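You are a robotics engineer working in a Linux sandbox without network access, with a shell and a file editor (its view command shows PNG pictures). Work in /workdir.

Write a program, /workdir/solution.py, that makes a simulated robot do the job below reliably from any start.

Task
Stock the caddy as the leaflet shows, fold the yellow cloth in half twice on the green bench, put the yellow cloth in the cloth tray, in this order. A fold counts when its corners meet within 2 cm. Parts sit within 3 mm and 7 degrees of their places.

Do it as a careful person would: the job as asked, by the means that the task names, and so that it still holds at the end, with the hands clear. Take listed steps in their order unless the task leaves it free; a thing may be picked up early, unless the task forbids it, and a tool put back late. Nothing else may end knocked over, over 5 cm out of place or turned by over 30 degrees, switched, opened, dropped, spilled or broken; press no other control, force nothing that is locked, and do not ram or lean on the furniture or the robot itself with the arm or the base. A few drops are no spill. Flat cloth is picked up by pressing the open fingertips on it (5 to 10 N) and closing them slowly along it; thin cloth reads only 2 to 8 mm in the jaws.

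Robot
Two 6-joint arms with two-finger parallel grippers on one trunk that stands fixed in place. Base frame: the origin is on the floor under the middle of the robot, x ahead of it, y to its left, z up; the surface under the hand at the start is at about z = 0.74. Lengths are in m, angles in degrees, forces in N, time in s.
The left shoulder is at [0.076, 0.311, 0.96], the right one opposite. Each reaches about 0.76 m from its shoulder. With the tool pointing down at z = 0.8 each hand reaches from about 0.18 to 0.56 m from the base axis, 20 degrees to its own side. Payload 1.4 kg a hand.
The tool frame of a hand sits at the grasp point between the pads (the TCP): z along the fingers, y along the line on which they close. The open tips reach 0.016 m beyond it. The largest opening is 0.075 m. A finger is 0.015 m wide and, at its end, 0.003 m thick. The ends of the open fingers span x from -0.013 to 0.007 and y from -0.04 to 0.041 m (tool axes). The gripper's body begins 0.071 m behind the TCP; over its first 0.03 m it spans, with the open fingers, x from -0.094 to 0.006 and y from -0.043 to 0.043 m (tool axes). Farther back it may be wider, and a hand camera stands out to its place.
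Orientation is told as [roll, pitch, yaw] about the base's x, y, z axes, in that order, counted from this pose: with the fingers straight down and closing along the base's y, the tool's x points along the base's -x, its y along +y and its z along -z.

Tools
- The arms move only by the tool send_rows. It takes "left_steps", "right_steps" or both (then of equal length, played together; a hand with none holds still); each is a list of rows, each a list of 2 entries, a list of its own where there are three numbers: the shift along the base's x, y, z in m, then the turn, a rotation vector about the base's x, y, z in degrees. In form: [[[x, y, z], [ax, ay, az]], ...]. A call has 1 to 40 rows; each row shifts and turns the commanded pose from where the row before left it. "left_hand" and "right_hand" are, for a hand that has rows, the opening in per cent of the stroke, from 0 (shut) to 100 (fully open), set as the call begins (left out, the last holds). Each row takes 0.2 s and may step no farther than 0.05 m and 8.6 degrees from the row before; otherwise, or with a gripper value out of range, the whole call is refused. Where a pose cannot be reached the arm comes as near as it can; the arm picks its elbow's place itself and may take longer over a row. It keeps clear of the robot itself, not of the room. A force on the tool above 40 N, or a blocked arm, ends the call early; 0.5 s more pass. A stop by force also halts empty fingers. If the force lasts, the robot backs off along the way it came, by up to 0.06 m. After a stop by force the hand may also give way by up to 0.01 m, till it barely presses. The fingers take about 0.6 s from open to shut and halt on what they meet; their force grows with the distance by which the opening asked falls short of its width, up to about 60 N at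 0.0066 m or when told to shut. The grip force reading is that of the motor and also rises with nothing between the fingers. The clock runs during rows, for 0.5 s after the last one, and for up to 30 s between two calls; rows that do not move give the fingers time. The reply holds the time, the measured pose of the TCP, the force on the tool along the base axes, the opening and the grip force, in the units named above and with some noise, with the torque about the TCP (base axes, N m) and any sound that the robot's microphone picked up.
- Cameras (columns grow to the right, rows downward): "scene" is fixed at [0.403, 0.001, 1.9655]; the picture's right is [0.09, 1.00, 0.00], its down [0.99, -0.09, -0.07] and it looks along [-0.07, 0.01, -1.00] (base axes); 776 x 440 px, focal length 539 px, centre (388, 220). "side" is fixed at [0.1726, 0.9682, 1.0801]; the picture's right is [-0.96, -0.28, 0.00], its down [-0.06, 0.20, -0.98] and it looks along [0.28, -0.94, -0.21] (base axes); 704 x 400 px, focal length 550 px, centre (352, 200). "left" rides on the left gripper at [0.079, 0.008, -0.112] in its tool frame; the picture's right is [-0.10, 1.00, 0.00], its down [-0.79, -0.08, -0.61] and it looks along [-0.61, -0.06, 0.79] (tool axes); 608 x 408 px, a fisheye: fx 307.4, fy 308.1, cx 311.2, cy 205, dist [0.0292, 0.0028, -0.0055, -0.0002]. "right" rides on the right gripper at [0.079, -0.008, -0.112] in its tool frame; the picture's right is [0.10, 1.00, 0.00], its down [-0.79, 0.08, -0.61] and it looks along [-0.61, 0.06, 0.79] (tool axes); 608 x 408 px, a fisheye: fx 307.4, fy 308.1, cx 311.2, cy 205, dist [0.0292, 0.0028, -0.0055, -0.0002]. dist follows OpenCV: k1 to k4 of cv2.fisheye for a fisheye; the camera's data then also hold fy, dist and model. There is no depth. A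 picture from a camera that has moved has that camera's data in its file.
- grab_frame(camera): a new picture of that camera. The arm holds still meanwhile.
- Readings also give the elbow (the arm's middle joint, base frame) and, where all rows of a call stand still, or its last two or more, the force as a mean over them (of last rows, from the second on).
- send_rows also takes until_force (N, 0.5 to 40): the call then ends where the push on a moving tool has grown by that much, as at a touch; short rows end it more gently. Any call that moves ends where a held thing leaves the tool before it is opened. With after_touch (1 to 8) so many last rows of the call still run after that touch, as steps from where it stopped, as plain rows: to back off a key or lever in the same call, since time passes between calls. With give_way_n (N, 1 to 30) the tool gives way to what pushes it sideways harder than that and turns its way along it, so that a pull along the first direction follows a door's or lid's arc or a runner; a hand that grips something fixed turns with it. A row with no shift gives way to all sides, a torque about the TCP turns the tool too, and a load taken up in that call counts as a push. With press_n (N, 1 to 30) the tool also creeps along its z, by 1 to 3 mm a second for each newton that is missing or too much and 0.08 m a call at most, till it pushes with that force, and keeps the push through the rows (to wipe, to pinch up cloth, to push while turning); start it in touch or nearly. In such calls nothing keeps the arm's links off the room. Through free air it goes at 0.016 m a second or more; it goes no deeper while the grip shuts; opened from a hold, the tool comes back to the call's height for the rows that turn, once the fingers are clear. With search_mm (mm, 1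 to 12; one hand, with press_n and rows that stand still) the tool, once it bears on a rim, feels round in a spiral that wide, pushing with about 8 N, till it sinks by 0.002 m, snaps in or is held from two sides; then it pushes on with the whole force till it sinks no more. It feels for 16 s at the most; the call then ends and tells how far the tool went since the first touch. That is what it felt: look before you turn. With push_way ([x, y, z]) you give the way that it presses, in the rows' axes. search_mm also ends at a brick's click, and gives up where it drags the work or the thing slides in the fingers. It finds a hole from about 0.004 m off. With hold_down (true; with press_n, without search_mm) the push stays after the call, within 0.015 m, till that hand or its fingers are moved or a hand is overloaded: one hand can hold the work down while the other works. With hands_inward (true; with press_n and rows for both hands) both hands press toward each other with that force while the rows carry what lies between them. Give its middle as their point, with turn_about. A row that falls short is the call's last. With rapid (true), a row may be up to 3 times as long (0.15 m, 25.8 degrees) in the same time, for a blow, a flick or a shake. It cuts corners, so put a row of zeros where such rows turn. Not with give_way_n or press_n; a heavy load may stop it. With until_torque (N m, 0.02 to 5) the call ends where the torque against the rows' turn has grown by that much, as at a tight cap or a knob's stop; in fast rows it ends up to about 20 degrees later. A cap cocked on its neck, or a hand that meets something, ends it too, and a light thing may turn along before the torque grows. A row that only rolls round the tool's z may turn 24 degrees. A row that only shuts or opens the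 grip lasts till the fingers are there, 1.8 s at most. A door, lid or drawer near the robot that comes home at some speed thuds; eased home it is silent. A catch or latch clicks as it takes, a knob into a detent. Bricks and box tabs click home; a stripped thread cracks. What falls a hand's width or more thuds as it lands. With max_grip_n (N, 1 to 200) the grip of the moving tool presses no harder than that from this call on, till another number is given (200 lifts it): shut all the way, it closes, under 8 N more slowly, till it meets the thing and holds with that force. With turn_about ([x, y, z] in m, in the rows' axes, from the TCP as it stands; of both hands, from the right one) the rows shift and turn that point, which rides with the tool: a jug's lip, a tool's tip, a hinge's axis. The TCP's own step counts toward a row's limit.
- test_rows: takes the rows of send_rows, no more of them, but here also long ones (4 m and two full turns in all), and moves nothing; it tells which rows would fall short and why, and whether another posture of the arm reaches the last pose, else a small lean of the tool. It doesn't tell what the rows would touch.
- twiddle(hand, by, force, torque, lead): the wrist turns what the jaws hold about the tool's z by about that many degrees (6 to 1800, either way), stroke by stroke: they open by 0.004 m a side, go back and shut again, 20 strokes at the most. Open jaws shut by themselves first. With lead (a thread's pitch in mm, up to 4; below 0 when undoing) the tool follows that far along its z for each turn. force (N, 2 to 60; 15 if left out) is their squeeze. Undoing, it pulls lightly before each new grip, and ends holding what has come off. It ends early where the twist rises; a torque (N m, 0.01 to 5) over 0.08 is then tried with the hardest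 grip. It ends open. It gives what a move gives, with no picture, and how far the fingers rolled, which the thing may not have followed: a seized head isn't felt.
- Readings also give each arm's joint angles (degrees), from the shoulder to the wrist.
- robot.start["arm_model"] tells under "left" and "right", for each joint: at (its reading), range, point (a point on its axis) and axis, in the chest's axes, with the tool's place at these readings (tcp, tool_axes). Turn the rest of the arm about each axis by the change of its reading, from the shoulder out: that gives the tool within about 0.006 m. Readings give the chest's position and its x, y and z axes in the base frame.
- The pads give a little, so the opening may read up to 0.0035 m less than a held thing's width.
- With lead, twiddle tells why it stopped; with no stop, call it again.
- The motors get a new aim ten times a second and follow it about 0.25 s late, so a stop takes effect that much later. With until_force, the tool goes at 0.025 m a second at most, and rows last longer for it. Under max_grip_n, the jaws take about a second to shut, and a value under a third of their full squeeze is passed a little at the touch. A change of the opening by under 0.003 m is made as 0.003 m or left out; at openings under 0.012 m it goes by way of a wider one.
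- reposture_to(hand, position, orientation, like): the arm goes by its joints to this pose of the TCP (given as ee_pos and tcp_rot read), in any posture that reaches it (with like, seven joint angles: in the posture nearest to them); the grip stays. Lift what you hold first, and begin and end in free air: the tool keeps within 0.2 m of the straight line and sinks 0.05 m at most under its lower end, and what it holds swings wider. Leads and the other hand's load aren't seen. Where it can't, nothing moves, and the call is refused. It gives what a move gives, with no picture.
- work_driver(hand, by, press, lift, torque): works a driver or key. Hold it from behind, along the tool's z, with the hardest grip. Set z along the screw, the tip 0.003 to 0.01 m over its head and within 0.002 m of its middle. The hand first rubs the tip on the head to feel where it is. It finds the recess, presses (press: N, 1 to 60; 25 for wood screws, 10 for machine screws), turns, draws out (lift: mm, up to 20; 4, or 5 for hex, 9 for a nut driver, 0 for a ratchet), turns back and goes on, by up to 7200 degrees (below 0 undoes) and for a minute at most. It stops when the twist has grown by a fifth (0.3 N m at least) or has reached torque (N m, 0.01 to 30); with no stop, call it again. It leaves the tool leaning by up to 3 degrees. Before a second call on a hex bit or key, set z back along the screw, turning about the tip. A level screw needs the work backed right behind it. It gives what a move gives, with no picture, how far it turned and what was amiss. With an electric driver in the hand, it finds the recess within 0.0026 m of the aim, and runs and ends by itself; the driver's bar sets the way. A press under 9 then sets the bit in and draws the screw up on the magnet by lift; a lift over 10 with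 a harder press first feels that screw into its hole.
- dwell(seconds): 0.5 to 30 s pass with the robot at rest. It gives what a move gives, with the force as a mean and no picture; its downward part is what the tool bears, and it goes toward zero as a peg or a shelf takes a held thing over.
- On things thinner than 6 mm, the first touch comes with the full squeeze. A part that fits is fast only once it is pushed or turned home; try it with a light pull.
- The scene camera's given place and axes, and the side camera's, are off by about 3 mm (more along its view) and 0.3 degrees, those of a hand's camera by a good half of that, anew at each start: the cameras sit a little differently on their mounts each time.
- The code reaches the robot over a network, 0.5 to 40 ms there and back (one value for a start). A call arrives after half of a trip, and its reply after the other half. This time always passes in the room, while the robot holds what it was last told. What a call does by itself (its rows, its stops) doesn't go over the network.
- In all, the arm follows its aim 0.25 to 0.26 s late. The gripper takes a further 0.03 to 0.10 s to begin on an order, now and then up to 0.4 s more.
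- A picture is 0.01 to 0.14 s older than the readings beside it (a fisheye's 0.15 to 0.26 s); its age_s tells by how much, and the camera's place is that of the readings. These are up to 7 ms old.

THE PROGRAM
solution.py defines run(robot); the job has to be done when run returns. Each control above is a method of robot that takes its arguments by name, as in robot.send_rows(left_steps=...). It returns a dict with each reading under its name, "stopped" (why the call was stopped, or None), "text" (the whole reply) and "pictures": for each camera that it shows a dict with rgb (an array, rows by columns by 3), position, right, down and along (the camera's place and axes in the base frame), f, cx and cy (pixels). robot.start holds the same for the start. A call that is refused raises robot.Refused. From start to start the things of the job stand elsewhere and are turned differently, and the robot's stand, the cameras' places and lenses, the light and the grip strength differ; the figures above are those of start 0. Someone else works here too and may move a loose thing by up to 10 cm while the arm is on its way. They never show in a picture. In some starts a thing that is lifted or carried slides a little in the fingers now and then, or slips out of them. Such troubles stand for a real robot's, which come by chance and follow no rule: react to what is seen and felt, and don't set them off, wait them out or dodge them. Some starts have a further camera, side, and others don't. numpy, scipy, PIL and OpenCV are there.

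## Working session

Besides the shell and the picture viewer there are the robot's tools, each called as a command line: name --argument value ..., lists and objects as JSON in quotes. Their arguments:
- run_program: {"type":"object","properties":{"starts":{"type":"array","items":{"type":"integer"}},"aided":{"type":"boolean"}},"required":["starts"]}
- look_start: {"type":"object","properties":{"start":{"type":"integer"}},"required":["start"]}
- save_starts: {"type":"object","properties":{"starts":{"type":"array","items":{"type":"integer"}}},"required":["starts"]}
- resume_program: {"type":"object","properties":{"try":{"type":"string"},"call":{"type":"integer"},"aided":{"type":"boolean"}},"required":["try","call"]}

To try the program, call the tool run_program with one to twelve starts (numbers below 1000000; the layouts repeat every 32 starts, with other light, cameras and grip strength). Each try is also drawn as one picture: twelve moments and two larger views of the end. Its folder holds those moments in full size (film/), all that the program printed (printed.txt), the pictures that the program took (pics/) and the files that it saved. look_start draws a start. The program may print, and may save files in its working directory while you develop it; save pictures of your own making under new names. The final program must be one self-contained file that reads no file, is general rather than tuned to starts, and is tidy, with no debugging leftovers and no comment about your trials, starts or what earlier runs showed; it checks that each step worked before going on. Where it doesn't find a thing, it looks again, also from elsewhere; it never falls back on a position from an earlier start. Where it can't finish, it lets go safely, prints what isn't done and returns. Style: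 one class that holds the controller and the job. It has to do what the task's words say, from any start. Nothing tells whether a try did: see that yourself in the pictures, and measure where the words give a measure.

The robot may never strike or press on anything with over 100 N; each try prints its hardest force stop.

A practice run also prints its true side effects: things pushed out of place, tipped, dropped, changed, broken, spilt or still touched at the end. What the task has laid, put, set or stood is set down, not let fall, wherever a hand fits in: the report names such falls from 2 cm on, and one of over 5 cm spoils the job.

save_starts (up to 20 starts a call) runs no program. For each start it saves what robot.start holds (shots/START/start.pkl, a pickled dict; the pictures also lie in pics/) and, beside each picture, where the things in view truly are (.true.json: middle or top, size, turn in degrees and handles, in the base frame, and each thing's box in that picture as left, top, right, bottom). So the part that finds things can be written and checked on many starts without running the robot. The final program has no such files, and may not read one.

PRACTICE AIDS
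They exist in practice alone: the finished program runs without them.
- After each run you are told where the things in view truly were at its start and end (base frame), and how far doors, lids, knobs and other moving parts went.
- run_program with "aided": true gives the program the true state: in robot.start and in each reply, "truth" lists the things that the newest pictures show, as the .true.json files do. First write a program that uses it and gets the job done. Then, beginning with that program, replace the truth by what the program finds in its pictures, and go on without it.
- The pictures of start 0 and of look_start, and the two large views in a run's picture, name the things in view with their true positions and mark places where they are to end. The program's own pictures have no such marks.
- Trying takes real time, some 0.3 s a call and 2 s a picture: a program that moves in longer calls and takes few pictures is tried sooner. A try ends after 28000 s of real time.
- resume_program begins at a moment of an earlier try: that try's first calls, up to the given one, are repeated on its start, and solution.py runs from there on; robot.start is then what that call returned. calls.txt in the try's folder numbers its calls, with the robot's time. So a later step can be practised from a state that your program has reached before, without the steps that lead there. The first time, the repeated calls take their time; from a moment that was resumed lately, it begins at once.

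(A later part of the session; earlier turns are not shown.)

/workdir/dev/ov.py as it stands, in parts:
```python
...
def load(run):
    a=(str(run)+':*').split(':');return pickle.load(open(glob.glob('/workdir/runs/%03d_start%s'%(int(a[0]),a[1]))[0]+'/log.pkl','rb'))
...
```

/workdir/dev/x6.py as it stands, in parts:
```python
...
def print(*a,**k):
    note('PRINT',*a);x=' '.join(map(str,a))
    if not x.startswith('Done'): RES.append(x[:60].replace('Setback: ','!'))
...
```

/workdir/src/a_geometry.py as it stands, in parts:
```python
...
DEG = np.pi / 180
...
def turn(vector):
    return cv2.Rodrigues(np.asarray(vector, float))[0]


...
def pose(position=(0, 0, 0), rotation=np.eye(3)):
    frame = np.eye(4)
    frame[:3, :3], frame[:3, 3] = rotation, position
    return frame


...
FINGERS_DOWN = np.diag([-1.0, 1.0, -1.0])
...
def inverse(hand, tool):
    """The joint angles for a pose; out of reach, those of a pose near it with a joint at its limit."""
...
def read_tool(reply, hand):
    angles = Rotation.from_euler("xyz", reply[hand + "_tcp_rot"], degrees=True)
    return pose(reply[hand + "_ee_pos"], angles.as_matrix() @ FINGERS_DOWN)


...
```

```bash
cd /workdir/dev; cat > jc.py <<'E'
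import sys,glob,pickle
exec(open('/workdir/src/a_geometry.py').read())
np.set_printoptions(precision=1,suppress=True,linewidth=200)
a,b=sys.argv[1].split(':');L=[x for x in pickle.load(open('/workdir/runs/%03d_start%s/log.pkl'%(int(a),b),'rb')) if x[0]!='state']
C=None
for n,(k,kw,r) in enumerate(L):
    if k=='reposture_to' and kw['hand']=='left':
        C=pose(kw['position'],Rotation.from_euler('xyz',kw['orientation'],degrees=True).as_matrix()@FINGERS_DOWN)
    if k=='send_rows' and 'left_steps' in kw:
        for s,t in kw['left_steps']: C=pose(C[:3,3]+s,turn(np.array(t)*DEG)@C[:3,:3])
    if int(sys.argv[2])<=n<int(sys.argv[3]) and k!='grab_frame':
        M=read_tool(r,'left');print(n,k[:6],'cmd',C[:3,3]*1000,inverse('left',C)/DEG,'meas-cmd',(M-C)[:3,3]*1000,(inverse('left',M)-inverse('left',C))/DEG)
E
OMP_NUM_THREADS=1 timeout 60 python jc.py 056:2026 120 163; grep -n TEXT ../runs/056_start2026/log.txt | head; grep -n "^14[0-9]\|^15[0-9]" ../runs/056_start2026/calls.txt | cut -c1-150 | head -30
```

```text
121 send_r cmd [550.5 248.8 905.9] [ -6.1  35.7 -14.1  41.6   1.   -2.7] meas-cmd [ 2.6 -0.5  9.1] [ 0.  -0.2 -1.7  1.3 -0.3  0.4]
123 send_r cmd [705.7 232.5 875. ] [ -4.4  63.3 -48.4  29.3  -7.4   5. ] meas-cmd [-2.9 -1.8  1.8] [-0.3  0.  -1.   1.8  0.7 -0.2]
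125 send_r cmd [701.  212.1 862.4] [-10.9  60.7 -38.8  20.5   8.6  13.2] meas-cmd [ -1.9   0.1 -10.7] [ 0.   1.4 -1.2  1.2 -0.2 -0.4]
127 send_r cmd [701.4 221.1 851. ] [-10.1  61.1 -36.9  18.2   8.4  13.2] meas-cmd [ 0.9 -5.9  0.9] [-0.5  1.  -2.3  1.8  0.  -0.2]
129 send_r cmd [703.1 231.9 822.2] [ -4.3  64.6 -38.7  18.1  -7.7   4. ] meas-cmd [ 2.1 -1.1  7. ] [-0.2 -0.3 -0.6  0.4  0.4  0.7]
131 send_r cmd [702.5 233.2 805.8] [ -4.2  65.5 -36.5  14.8  -7.9   4.1] meas-cmd [ 2.2 -1.5  9.8] [-0.3 -0.2 -1.8  1.9  0.5  0.5]
133 send_r cmd [702.5 233.2 805.8] [ -4.2  65.5 -36.5  14.8  -7.9   4.1] meas-cmd [ 2.2 -1.3  7.8] [-0.2 -0.4 -0.8  0.7  0.1  0.6]
134 send_r cmd [705.8 233.4 883.4] [ -4.1  61.1 -45.   26.7  -8.2   4.4] meas-cmd [ -2.4  -1.4 -18.3] [-0.2  2.  -0.7  0.5  0.3  0.3]
136 send_r cmd [705.8 233.4 883.4] [ -4.1  61.1 -45.   26.7  -8.2   4.4] meas-cmd [ -1.9  -1.2 -13.6] [-0.2  1.4 -0.3  0.3  0.2  0.3]
137 send_r cmd [524.8 154.1 864. ] [-16.9  27.4  14.8   6.9  -1.6  -0.3] meas-cmd [ 3.2 -0.1  9.4] [ 0.1 -0.8 -0.7  0.6 -0.1  0.5]
139 send_r cmd [525.9 158.4 829.9] [-16.   31.2  18.1  -0.4  -2.6  -0.2] meas-cmd [ 2.6 -2.3  7.3] [-0.3 -0.6 -0.8  0.8  0.4  0.2]
141 send_r cmd [526.6 161.4 789.7] [-16.   36.6  20.4  -8.3  -1.5   0.1] meas-cmd [ 3.7 -3.7  7.6] [-0.2 -0.5 -1.1  1.1 -0.4 -0.1]
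143 send_r cmd [526.6 161.4 789.7] [-16.   36.6  20.4  -8.3  -1.5   0.1] meas-cmd [ 4.6 -2.5  7.5] [-0.1 -0.5 -0.8  0.4 -0.  -0.1]
145 send_r cmd [533.4 161.6 834. ] [-15.9  31.2  17.8  -1.7  -1.2   0. ] meas-cmd [ -5.7  -0.4 -11.5] [-0.2  1.2  0.1  0.6 -0.1  0. ]
147 send_r cmd [689.3 172.8 855.2] [-11.8  72.  -64.1  42.3   0.9   1.3] meas-cmd [ -6.5  -1.2 -21.7] [-0.2  2.7 -1.9  2.4 -0.2 -0.2]
150 dwell cmd [689.3 172.8 855.2] [-11.8  72.  -64.1  42.3   0.9   1.3] meas-cmd [ -2.7  -1.8 -11.4] [-0.2  1.9 -1.9  1.7 -0.1 -0.2]
152 dwell cmd [689.3 172.8 855.2] [-11.8  72.  -64.1  42.3   0.9   1.3] meas-cmd [ -2.7  -1.7 -11.4] [-0.1  1.9 -1.9  1.7 -0.2 -0.2]
154 send_r cmd [677.5 172.7 854.8] [-11.4  50.   -9.5  -9.4  -0.8   0.2] meas-cmd [-18.2   3.5 -34.1] [-0.1  1.5  1.3  2.9  0.1  0.5]
156 send_r cmd [677.1 166.1 835.7] [-12.3  52.4  -9.5 -11.5   0.1   0.4] meas-cmd [-12.5   5.4 -10.4] [ 0.3 -0.5  0.6  4.  -0.3  0.1]
158 send_r cmd [684.6 163.8 815.5] [-12.6  70.4 -52.2  32.2   0.8   1.6] meas-cmd [-2.3  4.7  5.7] [ 0.4  0.5 -2.8  3.6 -0.2 -0.1]
160 send_r cmd [685.1 160.2 799.4] [-12.6  71.7 -51.   29.6  -0.2   0.8] meas-cmd [-4.3  8.2 10. ] [ 0.3 -0.8 -1.4  3.7  1.   0.6]
162 send_r cmd [685.1 160.2 799.4] [-12.6  71.7 -51.   29.6  -0.2   0.8] meas-cmd [ 1.6  5.  11.3] [ 0.3 -0.4 -1.7  2.1  0.4  0.3]
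140:140 210.4 s grab_frame
141:141 212.2 s send_rows
142:142 212.2 s grab_frame
143:143 214.4 s send_rows
144:144 214.5 s grab_frame
145:145 216.5 s send_rows
146:146 216.5 s grab_frame
147:147 222.3 s send_rows
148:148 222.3 s grab_frame
149:149 222.9 s grab_frame
150:150 224.0 s dwell
151:151 224.0 s grab_frame
152:152 225.0 s dwell
153:153 225.1 s grab_frame
154:154 228.6 s send_rows
155:155 228.6 s grab_frame
156:156 230.3 s send_rows
157:157 230.3 s grab_frame
158:158 235.8 s send_rows
159:159 235.9 s grab_frame
```

```bash
cd /workdir/dev; cat tab9.py; OMP_NUM_THREADS=1 timeout 100 python tab9.py 056 | cut -c1-200; cat tw.py; OMP_NUM_THREADS=1 timeout 100 python tw.py | cut -c1-200 | tail -45; nproc
```

```text
import re,sys,glob,ast,pickle
exec(open('/workdir/src/a_geometry.py').read())
for d in [d for r in sys.argv[1:] for d in sorted(glob.glob('/workdir/runs/%03d_*'%int(r)))]:
  A=open(d+'/log.txt').read().split('\n');LL=[r for k,kw,r in pickle.load(open(d+'/log.pkl','rb')) if k!='state']
  k=[i for i,l in enumerate(A) if 'PLAN ' in l];e=next((i for i,l in enumerate(A) if 'CLOTH FOLD2' in l),len(A));f=next((i for i,l in enumerate(A) if l.startswith('F1')),0);k=[i for i in k if i>f]
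  for a,b in zip(k,k[1:]+[e+1]):
    L=A[a:b];g=lambda p:[l for l in L if p in l]
    C=lambda t,i=0:np.array(ast.literal_eval(re.search(r'\[\[.*?\]\]',g('CLOTH '+t)[i]).group(0)),float)
    N=lambda t:int(re.search(r'\[(\d+) ',g('CLOTH '+t)[0]).group(1))
    def z(t,h):
        n=N(t)
        while 'left_ee_pos' not in LL[n]: n-=1
        return apply(read_tool(LL[n],h),(0.006,0,0.016))[2]*1000
    if not g('CLOTH touch') or not g('PINCH left'): continue
    c0=C('touch');u=(c0[1]-c0[0]);u[2]=0;u/=norm(u);v=np.cross([0,0,1],u);R=np.c_[u,v];out=d.split('_start')[0][-2:]+':%4s'%d.split('start')[1]
    tr=re.search(r"'heights': \(([\d.]+)",g('TRIAL')[0]) if g('TRIAL') else None
    out+=' h%2.0f'%(float(tr.group(1))*1000 if tr else 0)+' L %3.0f %3.0f v%3.0f%3.0f'%(norm(c0[3]-c0[2]),norm(c0[0]-c0[1]),(c0[0]-c0[3])@v,(c0[1]-c0[2])@v)
    for t in('seed','arch','soft','undone'):
        if not g('CLOTH '+t): continue
        m=(C(t)-c0)@R;out+=' %s %2.0f %2.0f (%3.0f%3.0f)'%(t[0],m[3,0],-m[2,0],m[0,0]-m[3,0],m[2,0]-m[1,0])
    out+=' tip %2.0f %2.0f'%tuple(z('soft',h)-z('touch',h) for h in HANDS)
    out+=' g '+re.search(r'soft ([\d.]+)',g('PINCH left')[0]).group(1)+' '+' '.join(re.findall(r'firm ([\d.]+)',g('PINCH left')[0]))
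    if g('CLOTH lifted'): out+=' z %s'%(C('lifted')[[3,0,1,2],2]-740).astype(int)
    if g('CLOTH FOLD2') and g('CLOTH lifted'):
        c=C('FOLD2');m=(c-c[3])@R;out+=' F %2.0f,%2.0f %2.0f,%2.0f %2.0f,%2.0f'%(*m[0],*m[1],*m[2])+' =%d'%max(norm(a-b) for a in c for b in c)
    print(out)
56:2016 h 0 L 298 298 v  3  1 s  7 12 (  1  0) a 17 18 (  0 -1) s 28 43 (-11  2) tip 12 33 g 4.5 3.8 2.9 z [31 17 16 24] F 16,-3 19,-10 15,-5 =22
56:2017 h 0 L 298 298 v -1  2 s 12  0 ( -0  0) a 25  6 ( -1 -0) s 33  9 ( -1 -2) u 21 -6 (  2 -2) tip 14 33 g 12.6 3.6 3.2
56:2017 h 0 L 295 294 v  2 -3 s 12 17 (  0 -2) a 19 29 ( -0 -2) s 33 38 ( -5 -9) tip 16 34 g 4.8 4.8 8.3 z [38 34  3 23] F 32,-7 68,-15 51,-10 =69
56:2020 h 0 L 299 299 v  2  2 s 12 14 (  0 -0) a 24 27 (  0 -0) s 21 44 (  0 -2) tip 13 33 g 4.6 3.7 3.1 z [30 22 22 35] F 11,-3 15,-7  6,-2 =16
56:2021 h 0 L 297 298 v -0  3 s  5 10 (  1  1) a 15 21 (  1 -0) s 19 37 (  1  1) tip 13 31 g 4.7 4.0 3.1 z [16 11 16 23] F  7,-1  9,-0  6,-0 =9
56:2022 h 0 L 297 297 v  0  2 s  4 12 (  1  0) a 11 20 (  0  0) s 18 37 (  2  0) tip 11 32 g 4.9 4.0 2.7 z [23 20 19 27] F  6, 1  7, 1  4, 1 =8
56:2024 h 0 L 299 300 v  2  2 s -2 13 (  0  1) a  6 24 (  0  1) s 11 28 ( -1 -1) tip 12 31 g 4.9 3.8 3.2 z [10  5  5 17] F  5,-3 11, 9  3,16 =19
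56:2025 h 0 L 299 299 v  2  3 s  6 16 (  0 -1) a 17 29 (  0 -1) s 36 40 (  0  1) tip 16 33 g 5.3 4.2 2.9 z [33 33 28 32] F  5,-1 12,-6 11,-5 =14
56:2026 h 0 L 297 297 v  0  3 s  9 20 ( -0 -0) a 22 39 (  1 -0) s 27 48 (  1 -0) tip 11 31 g 7.2 4.4 2.6 z [31 30 34 38] F  3, 0  3, 2  3, 4 =7
56:2027 h 0 L 295 296 v  1 36 s -16 16 (  2  2) a -11 27 (  3 -2) s -11 27 (  3 -2) u -27 32 (  2 19) tip 14 32 g 0.0 0.0 3.0
56:2027 h 0 L 293 294 v -2 35 s -14 22 (  4 -1) a -5 37 (  4 -3) s -3 38 (  2 -3) u -24 24 (  1  2) tip 15 31 g 12.3 8.4 2.7
56:2027 h 0 L 289 293 v -6 27 s  6 21 (  1  0) a 18 40 ( -1 -3) s 21 47 ( -0 -0) u  5 62 ( -0  7) tip 15 32 g 3.0 2.4 2.7
56:2027 h 0 L 289 295 v -2 25 s -8 17 (  2  3) a -2 31 (  3  1) s  5 31 (  2  1) u -12 19 (  1 13) tip 16 31 g 4.5 3.0 2.4
56:2027 h 0 L 295 294 v -2 30 s  2 11 (  0 -1) a  7 26 (  1 -3) s  9 33 (  1 -1) tip 13 33 g 12.9 8.4 2.7 z [34  1  1 18] F 15,-128 65,-92 26,-27 =129
56:2028 h 0 L 298 299 v -1  2 s 10 14 (  2  1) a 15 21 (  2  0) s 18 39 (  2  0) tip 13 32 g 4.4 3.7 4.1 z [26 21 29 37] F 11,-4  7, 4  3, 7 =14
56:2029 h 0 L 299 299 v  1  2 s 12 16 ( -1  0) a 27 29 ( -1  0) s 47 37 (-19 -2) tip 11 32 g 4.7 3.9 2.9 z [39 20 20 30] F 19,-8 20,-9 13,-6 =22
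56:2030 h 0 L 297 297 v  2  4 s  6 14 (  1 -1) a 21 30 (  0 -0) s 34 37 (  0  1) tip 14 34 g 4.8 3.8 2.9 z [32 32 22 29] F  3, 1 16,-8 13,-5 =18
import glob,re,ast,numpy as np
rows=[]
for f in sorted(glob.glob('/workdir/runs/*/log.txt')):
    T=open(f).read()
    m=re.findall(r'PLAN3 [\d.]+ (\(.*\))',T);a=re.findall(r'  S pinched (\[\[.*\]\]) (\d+)',T);b=re.findall(r'  S TRAY (\[\[.*\]\]) (\d+)',T)
    if len(m)==1 and a and len(b)==1:
        A,B=np.array(ast.literal_eval(a[-1][0])),np.array(ast.literal_eval(b[0][0]))
        d=lambda c:((c[1]+c[2]-c[0]-c[3])/2)[:2]
        rows.append((eval(m[0]),f[14:27],d(A),d(B)-d(A),a[-1][1],b[0][1]))
for r in sorted(rows,key=lambda r:r[0][1]): print(*r)
(90, 3, 0, 0.1, 120, 0, 10) 030_start29/l [-2.   0.5] [18.  0.] 16 26
(90, 3, 0, 0.1, 98, 0, 30) 030_start42/l [3.5 6.5] [8.5 1. ] 17 22
(3, 3, 222, -2, 24, 45) 036_start67/l [25.   8.5] [106.5  37.5] 33 142
(4, 3, 300, -2, 36, 30) 051_start741/ [ 0. -1.] [1.  1.5] 10 9
(3, 3, 286, -2, 12, 30) 051_start760/ [-35.  21.] [ 28.  -34.5] 99 37
(4, 3, 287, -2, 12, 30) 051_start762/ [-4.5  0.5] [ 5.  -1.5] 9 8
(2, 11, 260, -2, 24, 30) 050_start674/ [-1.   2.5] [10.  -1.5] 14 16
(4, 11, 265, -2, 24, 30) 056_start2020 [4.  3.5] [7.5 0. ] 17 20
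(5, 12, 271, -2, 12, 30) 037_start61/l [5.5 6. ] [3. 1.] 19 21
(1, 12, 279, -2, 12, 30) 038_start17/l [26. 10.] [-3.  13.5] 60 57
(3, 12, 293, -2, 36, 30) 038_start5/lo [-21.5  14.5] [15.  -2.5] 39 33
(3, 12, 276, -2, 24, 30) 042_start196/ [10.  9.] [8. 0.] 27 33
(3, 12, 269, -2, 12, 30) 042_start203/ [9.  5.5] [6. 2.] 14 19
(3, 12, 262, -2, 24, 30) 042_start204/ [0. 3.] [11.5  1. ] 8 16
(5, 12, 274, -2, 36, 30) 042_start207/ [-31.   6.] [ 13.5 -24. ] 71 57
(3, 12, 264, -2, 24, 30) 042_start210/ [13. 13.] [15.  1.] 28 39
(5, 12, 267, -2, 24, 30) 050_start701/ [-5.5 -1.5] [4.  1.5] 17 13
(3, 13, 273, -2, 24, 30) 038_start29/l [1.5 4.5] [12.5  3. ] 20 24
(5, 13, 267, -2, 24, 30) 050_start733/ [-3.5 -0.5] [8.  1.5] 13 11
(2, 13, 258, -2, 24, 30) 056_start2027 [-14.   33.5] [ 27.  -28.5] 128 116
(3, 20, 253, -2, 24, 30) 037_start131/ [8.  4.5] [2.  0.5] 119 115
(1, 20, 259, -2, 24, 30) 037_start35/l [5.  2.5] [4.  0.5] 16 19
(1, 20, 259, -2, 24, 30) 038_start3/lo [15.5 11. ] [-4. -7.] 57 59
(4, 21, 255, -2, 24, 30) 037_start3/lo [4.5 2. ] [9.5 0. ] 13 20
(2, 21, 253, -2, 24, 30) 037_start99/l [6. 1.] [ 6. -3.] 12 18
(1, 22, 264, -2, 24, 30) 037_start10/l [-1.  2.] [ 7.5 -2. ] 8 11
(3, 22, 252, -2, 24, 30) 037_start163/ [0.5 3.5] [14.5  0.5] 8 19
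(1, 22, 262, -2, 24, 30) 037_start42/l [-7. 32.] [ 13.5 -30. ] 87 89
(2, 22, 255, -2, 24, 30) 037_start67/l [ 2. 41.] [ 10.  -36.5] 114 114
(3, 22, 265, -2, 24, 30) 039_start10/l [5.  4.5] [7.  2.5] 15 20
(4, 22, 255, -2, 24, 30) 042_start193/ [-8.  19.5] [ 9.5 -0.5] 31 35
(2, 22, 256, -2, 24, 30) 050_start673/ [0.5 0.5] [5.  0.5] 7 10
(1, 22, 258, -2, 24, 30) 050_start682/ [3. 4.] [1. 1.] 15 15
(3, 22, 251, -2, 24, 30) 056_start2028 [-7. -1.] [11.5  0.5] 15 11
(3, 22, 259, -2, 12, 15) 056_start2029 [5.  6.5] [ 7. -1.] 24 25
(2, 22, 258, -2, 24, 30) 056_start2030 [ 9. 12.] [11.  1.] 18 28
(3, 23, 263, -2, 24, 30) 038_start10/l [-1.5  2. ] [ 6.5 -1. ] 9 12
(4, 23, 261, -2, 0, 15) 038_start13/l [-8.  -3.5] [11.5  4. ] 25 17
(4, 23, 269, -2, 12, 30) 042_start206/ [-3.  1.] [5.5 0.5] 8 9
(5, 23, 251, -2, 24, 30) 050_start675/ [-8.5 14. ] [ 10.5 -24.5] 84 88
(4, 23, 253, -2, 24, 30) 050_start707/ [1. 3.] [ 7.  -1.5] 13 14
(3, 23, 255, -2, 24, 30) 050_start714/ [-26.5 -16.5] [12.5  3.5] 40 27
(2, 23, 260, -2, 24, 30) 056_start2017 [ 7.5 41.5] [13.5 -8. ] 66 57
(1, 23, 261, -2, 24, 30) 056_start2026 [-2.5  1. ] [15.5  5. ] 6 18
(3, 24, 264, -2, 24, 30) 051_start759/ [-2.5  3. ] [ 6.5 -0.5] 13 14
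2
```

```bash
cd /workdir; python - <<'E'
import glob,re,numpy as np
o=[]
for f in glob.glob('runs/0[45]*/log.txt'):
    L=[l for l in open(f) if '      at ' in l or 'let_go' in l]
    prev=None
    for l in L:
        m=re.search(r'at (.*?) \[(.*?)\] tip ([\d.]+)',l)
        if not m: prev=None;continue
        v=np.array(m[2].split(),float)
        if prev is not None and prev[2]>20 and v[2]<17: o.append((np.hypot(*v[:2]),m[1],f[5:18],v,m[3]))
        prev=v
o.sort(key=lambda x:-x[0]);print(len(o),np.percentile([x[0] for x in o],[50,90,97]))
for x in o[:14]: print(x)
E
```

```text
355 [1.34164079 2.84534695 4.91476709]
(np.float64(19.200260414900626), 'inspection torch', '056_start2026', array([-0.1, 19.2, 13.3]), '12.7')
(np.float64(13.875518008348372), 'air blower', '056_start2029', array([ 2.2, 13.7, 10.5]), '15.9')
(np.float64(9.924716620639604), 'air blower', '041_start8/lo', array([ 2.1, -9.7,  9.8]), '13.3')
(np.float64(9.684007434941385), 'tissue pack', '051_start756/', array([-2.7,  9.3,  7.5]), '2.2')
(np.float64(7.340980860893182), 'swab tube', '041_start29/l', array([-3. , -6.7,  7.3]), '4.6')
(np.float64(5.805170109479997), 'air blower', '041_start31/l', array([-1.1,  5.7, 10.2]), '5.0')
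(np.float64(5.80086200490927), 'swab tube', '041_start17/l', array([-5.8, -0.1, 10.4]), '0.3')
(np.float64(5.7008771254956905), 'swab tube', '056_start2020', array([-5.7, -0.1,  9.9]), '3.9')
(np.float64(5.470831746635972), 'swab tube', '051_start749/', array([-1.7, -5.2,  9.2]), '4.2')
(np.float64(5.1244511901275835), 'swab tube', '041_start27/l', array([ 4.9, -1.5,  8.4]), '0.4')
(np.float64(5.059644256269407), 'swab tube', '042_start206/', array([-1.6, -4.8,  5.6]), '4.2')
(np.float64(4.825971404805461), 'inspection torch', '051_start756/', array([ 0.5, -4.8, 15.7]), '0.6')
(np.float64(4.701063709417263), 'swab tube', '051_start761/', array([-4.7,  0.1,  6.5]), '3.8')
(np.float64(4.661544808322666), 'swab tube', '051_start760/', array([1.8, 4.3, 9.8]), '4.9')
```

```bash
cd /workdir/dev; OMP_NUM_THREADS=1 timeout 100 python tw.py | cut -c1-200 | head -n -44; grep -h "SLIDE\|PLAN3\|  S \|HERE" ../runs/056_start20{26,30,20,21}/log.txt | cut -c1-150 | tail -50
```

```text
(1, -19, 263, -2, 12, 15) 051_start758/ [0.5 1.5] [ 4.5 -0.5] 8 9
(5, -17, 268, -2, 12, 15) 037_start19/l [2.5 2. ] [3.5 0. ] 10 11
(3, -17, 264, -2, 12, 15) 038_start19/l [14. 11.] [5.5 0. ] 24 27
(8, -17, 255, -2, 36, 15) 042_start208/ [34.   8.5] [2.  0.5] 41 43
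(7, -17, 261, -2, 12, 15) 050_start691/ [-11.  24.] [ 14. -28.] 72 71
(6, -16, 264, -2, 12, 15) 042_start211/ [-16.    6.5] [12. -3.] 31 15
(2, -14, 312, -2, 24, 30) 036_start51/l [0. 0.] [ 6.  -0.5] 14 14
(4, -10, 281, -2, 24, 15) 037_start51/l [-11.5  -3. ] [11.5 -1. ] 22 20
(0, -10, 282, -2, 12, 15) 042_start198/ [0. 3.] [ 3.5 -1. ] 9 9
(0, -10, 280, -2, 12, 15) 056_start2022 [1. 1.] [ 3.5 -1. ] 8 10
(3, -8, 2, 36, 35, -77) 032_start106/ [58.  38.5] [-81.  -9.] 195 156
(3, -8, 2, 36, 35, -85) 032_start138/ [4.5 6.5] [30.  4.] 21 158
(3, -8, 2, 36, 35, -85) 032_start42/l [-3.5 -1.5] [-8.  -9.5] 13 44
(3, -8, 2, 36, 35, -93) 032_start74/l [11.  33.5] [-16.  -15.5] 157 120
(3, -8, 2, 36, 38, 40, 60, -69, 1.8) 034_start5/lo [-17.   2.] [10.5 15. ] 28 36
(4, -5, 235, -2, 36, 30) 036_start61/l [ 0.  -0.5] [ -5.5 -11. ] 17 42
(-2, -4, 228, -2, 12, 30) 036_start39/l [-14.    2.5] [8.5 2. ] 17 11
(-4, -4, 233, -2, 12, 45) 036_start7/lo [5.5 7. ] [18.5  9.5] 16 33
(3, -2, 308, -2, 24, 30) 042_start192/ [-16.  -12.5] [7. 0.] 41 36
(2, -1, 279, -2, 0, 30) 038_start31/l [5. 7.] [ 7.  -0.5] 16 20
(-1, -1, 301, -2, 24, 30) 056_start2016 [7. 8.] [ 2.  -3.5] 22 19
(0.074, 0, 0, 0.3, 94, 0, 30) 029_start10/l [ -7.5 -16. ] [-2.5  0. ] 116 117
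(0.02, 0, -12, 0.2, 53, 0, 10) 029_start19/l [14.5  1.5] [ 0.5 -3.5] 32 34
(0.074, 0, 0, 0.3, 88, 0, 10) 029_start26/l [ -2.5 -17.5] [ -1. -11.] 34 42
(0.02, 0, 0, 0.1, 68, 0, 20) 029_start29/l [13. 13.] [-3.  -9.5] 40 44
(0.02, 0, 0, 0.1, 88, 0, 30) 029_start3/lo [-16. -22.] [11. -2.] 74 73
(0.02, 0, 0, 0.1, 89, 0, 30) 029_start35/l [-32.5   0. ] [-2.  -6.5] 61 66
(0.074, 0, -12, 0.2, 106, 0, 20) 029_start39/l [-11. -10.] [11.5 -9. ] 103 104
(0.074, 0, 0, 0.1, 117, 0, 20) 029_start7/lo [ -5. -11.] [1. 1.] 47 39
(45, 0, 0, 0.2, 111, 0, 0) 030_start26/l [-2.5  1.5] [5. 2.] 11 12
(45, 0, 0, 0.2, 116, 0, 0) 030_start7/lo [-6.5  4. ] [13.5  1.5] 13 21
(3, 0, 2, 24, 35, -73) 032_start131/ [-3. 85.] [ -64.5 -102. ] 175 142
(3, 0, 2, 24, 35, -59) 032_start163/ [ 1.  16.5] [ -7.  -13.5] 86 62
(3, 0, 2, 24, 35, -77) 032_start67/l [1.  1.5] [-25. -12.] 8 55
(3, 0, 2, 24, 35, -74) 032_start99/l [ 1.5 12. ] [35.5 13.5] 24 66
(0, 0, -2, 36, 48, 35, 15, np.float64(7.8)) 033_start106/ [-15.   1.] [0. 0.] 20 20
(3, 0, 2, 12, 55, 35, -42, np.float64(0.8)) 033_start29/l [-7.5 21. ] [10.5  0. ] 129 126
(3, 0, 2, 12, 55, 35, -78, np.float64(0.8)) 033_start3/lo [6.5 8. ] [0. 0.] 20 20
(3, 0, 2, 12, 55, 35, -78, np.float64(0.8)) 033_start35/l [14.5 35.5] [  9.5 -31.5] 54 173
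(3, 0, 2, 24, 55, 35, -70, np.float64(0.8)) 033_start42/l [-9.5  2. ] [0. 0.] 15 15
(3, 0, 2, 12, 62, 35, -48, np.float64(1.1)) 033_start61/l [-0.5  9. ] [-1.5 15. ] 18 42
(3, 0, 2, 24, 55, 35, -78, np.float64(1.9)) 033_start74/l [ 7.5 23.5] [0. 0.] 33 33
(3, 0, 2, 24, 45, 40, 60, -71, 0.9) 034_start10/l [-38.  60.] [ 38.  -19.5] 123 118
(2, 0, 2, 24, 45, 40, 60, -83, 0.5) 034_start19/l [ 3.5 14. ] [-4.5 -5. ] 26 25
(3, 0, 2, 24, 45, 40, 60, -37, 0.5) 034_start29/l [20.5 43.5] [  6.5 -40.5] 137 67
(3, 0, 2, 12, 45, 40, 60, -76, 0.6) 034_start3/lo [-9. -7.] [-11.   -1.5] 27 33
(3, 0, 2, 12, 45, 40, 60, -67, 0.5) 034_start35/l [11.  9.] [-0.5  0. ] 29 29
(3, 0, 2, 12, 45, 40, 60, -67, 0.5) 034_start39/l [-33.   -2.5] [22.5 -1. ] 36 25
(3, 0, 2, 24, 38, 40, 60, -69, 1.6) 034_start42/l [-13.5   8.5] [-4.5 -7.5] 32 39
(2, 0, 2, 24, 45, 40, 60, -87, 0.5) 034_start51/l [ 1.  -3.5] [-0.5  0.5] 20 19
(3, 0, 2, 12, 30, 40, 50, -76, 0.4) 034_start67/l [25.5 24. ] [-31.5 -26.5] 46 35
(3, 0, 2, 12, 30, 40, 50, -75, 0.4) 034_start7/lo [-17.5  53. ] [0.5 0.5] 182 183
(3, 0, 2.9, 2, 24, 40, 60, -77, 0.4) 035_start10/l [-2.5  4. ] [-16.5  16. ] 11 44
(2, 0, 2.5, 2, 24, 40, 60, -96, 0.3) 035_start19/l [-27.5 -13.5] [-6.5 18.5] 71 159
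(3, 0, 2.3, 2, 24, 40, 60, -48, 0.2) 035_start29/l [0. 3.] [-10.  -15.5] 13 63
(3, 0, 2.1, 2, 12, 40, 60, -74, 0.3) 035_start3/lo [4. 4.] [12.  6.] 12 34
(3, 0, 2.3, 2, 24, 40, 60, -78, 0.4) 035_start42/l [-6.5 -4.5] [-21.5 -11. ] 24 57
(2, 0, 2.1, 2, 24, 40, 60, -93, 0.3) 035_start51/l [ 4.5 21.5] [-13. -12.] 26 20
(1, 0, 296, -2, 12, 30) 038_start27/l [1. 3.] [ 8.5 -2. ] 15 18
(1, 0, 302, -2, 36, 15) 051_start757/ [2. 2.] [5. 2.] 10 15
(3, 1, 230, -2, 36, 30) 036_start42/l [6.  8.5] [123.5  23.5] 22 135
(1, 1, 286, -2, 0, 15) 042_start201/ [-3.5  2. ] [4.5 0.5] 9 10
(2, 1, 290, -2, 12, 30) 051_start744/ [4.  5.5] [ 6.  -4.5] 32 29
(2, 1, 295, -2, 24, 30) 051_start763/ [1. 2.] [ 7. -3.] 25 24
(1, 1, 295, -2, 12, 30) 056_start2024 [-13.    1.5] [ 5.  -0.5] 17 14
(2, 2, 230, -2, 36, 30) 036_start10/l [6. 9.] [90. 36.] 19 113
(1, 2, 294, -2, 24, 30) 036_start29/l [2. 2.] [2. 0.] 9 10
(5, 2, 217, -2, 24, 30) 036_start35/l [-1. 14.] [11. 12.] 98 101
(3, 2, 212, -2, 24, 30) 036_start99/l [-6. -9.] [-2.  -3.5] 32 40
(1, 2, 293, -2, 12, 30) 037_start39/l [-0.5  4.5] [ 7.5 -3.5] 10 13
(2, 2, 281, -2, 0, 30) 038_start2/lo [-3.  2.] [4. 1.] 10 11
(3, 2, 285, -2, 0, 30) 038_start7/lo [-2.   0.5] [9. 0.] 10 13
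(2, 2, 295, -2, 12, 30) 038_start8/lo [1. 3.] [4. 0.] 15 14
(3, 2, 285, -2, 0, 30) 039_start7/lo [-6.5  0.5] [ 4.5 -1.5] 11 7
(3, 2, 293, -2, 12, 30) 039_start8/lo [0. 3.] [ 4. -1.] 9 10
(1, 2, 280, -2, 0, 30) 050_start679/ [35. -2.] [ 8.  22.5] 68 80
(1, 2, 279, -2, 0, 30) 050_start706/ [3.  4.5] [ 2.5 -1.5] 16 17
(3, 2, 280, -2, 0, 30) 050_start711/ [0. 4.] [ 3.5 -1.5] 8 10
(1, 2, 282, -2, 12, 15) 051_start749/ [-23.  -2.] [8.5 0. ] 34 26
(4, 2, 285, -2, 24, 30) 051_start756/ [-14.  20.] [ 23. -19.] 57 29
(3, 2, 278, -2, 0, 30) 051_start761/ [1. 5.] [ 4.5 -3.5] 27 25
(1, 2, 301, -2, 36, 30) 056_start2021 [0. 2.] [1.  0.5] 10 9
(2, 2, 280, -2, 0, 15) 056_start2025 [7. 9.] [4. 0.] 14 18
(90, 3, -12, 0.2, 81, 0, 20) 030_start19/l [22.5  3. ] [6. 3.] 29 36
(90, 3, 0, 0.1, 120, 0, 10) 030_start29/l [-2.   0.5] [18.  0.] 16 26
[299 552] HERE 3.6 [ 646.4 -166.2] 74
[299 552] PLAN3 3.6 (1, 23, 261, -2, 24, 30)
  S touch [[2, 2, -1], [-1, 0, 1], [-3, 1, 2], [2, -3, -3]] 8 top 0.756
  S pinched [[2, 2, -1], [-2, 1, 1], [0, 0, 2], [1, -3, -3]] 6 top 0.76
  S open [[-5, -1, -1], [5, 4, 1], [8, 2, 2], [-8, -5, -3]] 18 top 0.764
  S TRAY [[-5, -1, -1], [5, 4, 1], [8, 2, 2], [-8, -5, -3]] 18 top 0.761
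[187 248] HERE 3.9 [400.1 -92.6] 0 [299.3 282. ]
[218 302] HERE inf [440.2 -48.9] -89 [300.3 150.3]
[218 302] SLIDE 5.5 [400. -60.] 0
[226 333] HERE 4.0 [404.4 -61. ] -6 [300.1 149.4]
  S FOLD2 [[-5, -5, -1], [5, 8, 1], [3, 5, 2], [-3, -8, -3]] 18 top 0.757
[264 399] HERE inf [450.9 -41.9] 39
[264 399] SLIDE 4.6 [ 602.5 -144.8] 73
  S LAUNCH [[-5, -4, -1], [5, 7, 1], [3, 5, 2], [-3, -8, -3]] 18 top 0.756
[271 421] HERE 3.6 [ 595.9 -141.2] 72
[271 421] PLAN3 3.6 (2, 22, 258, -2, 24, 30)
  S touch [[-5, -4, -1], [5, 7, 1], [3, 5, 2], [-3, -8, -3]] 18 top 0.756
  S pinched [[-5, -4, -1], [5, 7, 1], [4, 5, 2], [-4, -8, -3]] 18 top 0.763
  S open [[-9, -5, -1], [10, 9, 1], [10, 4, 2], [-11, -8, -3]] 28 top 0.767
  S TRAY [[-9, -5, -1], [10, 9, 1], [10, 4, 2], [-11, -8, -3]] 28 top 0.763
[172 236] HERE 4.2 [439.  -14.4] 14 [299.8 282.6]
[203 294] HERE inf [453.8 -51.7] -73 [302.2 150.5]
[203 294] SLIDE 4.9 [440. -20.] -10
[211 323] HERE 4.6 [444.  -25.9] -18 [301.4 150.4]
  S FOLD2 [[0, 3, -1], [4, 6, 1], [-1, -2, 2], [-4, -8, -3]] 17 top 0.756
[248 391] HERE inf [445.8 -21.1] 32
[248 391] SLIDE 4.3 [619.6 -67.9] 72
  S LAUNCH [[0, 4, -1], [4, 6, 1], [-1, -2, 2], [-4, -8, -3]] 17 top 0.756
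[255 414] HERE 3.3 [612.3 -70.1] 69
[255 414] PLAN3 3.3 (4, 11, 265, -2, 24, 30)
  S touch [[0, 4, -1], [4, 6, 1], [-1, -2, 2], [-4, -8, -3]] 17 top 0.756
  S pinched [[0, 4, -1], [4, 6, 1], [0, -3, 2], [-4, -8, -3]] 17 top 0.761
  S open [[-3, 3, -1], [6, 7, 1], [6, -4, 2], [-8, -7, -3]] 20 top 0.763
  S TRAY [[-3, 3, -1], [6, 7, 1], [6, -4, 2], [-8, -7, -3]] 20 top 0.755
[174 251] HERE inf [ 558.6 -162. ] 1 [300.1 281.9]
[174 251] SLIDE 5.7 [ 460. -120.] 10
[182 285] HERE 6.2 [ 463.4 -124.1] 9 [299.2 296.2]
[213 342] HERE inf [ 460.8 -103.5] -81 [299.2 148.6]
[213 342] SLIDE 5.4 [440. -60.] 0
[221 374] HERE 4.4 [443.8 -65.5] -5 [300.8 150.2]
  S FOLD2 [[1, 2, -1], [-1, 3, 1], [0, 0, 3], [0, -6, -3]] 10 top 0.753
[257 442] HERE inf [445.3 -51.1] 37
[257 442] SLIDE 5.4 [ 678.4 -245.8] 67
  S LAUNCH [[0, 2, -1], [0, 3, 1], [0, 0, 3], [0, -5, -3]] 9 top 0.753
[264 466] HERE 2.0 [ 672.6 -231.5] 68
[264 466] PLAN3 2.0 (1, 2, 301, -2, 36, 30)
  S touch [[0, 2, -1], [0, 3, 1], [0, 0, 3], [0, -5, -3]] 9 top 0.752
  S pinched [[1, 2, -1], [-1, 4, 2], [1, -2, 3], [-1, -4, -3]] 10 top 0.76
  S open [[0, 2, -1], [0, 3, 1], [1, -1, 3], [-1, -5, -3]] 9 top 0.766
  S TRAY [[0, 2, -1], [0, 3, 1], [1, -1, 3], [-1, -5, -3]] 9 top 0.766
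```

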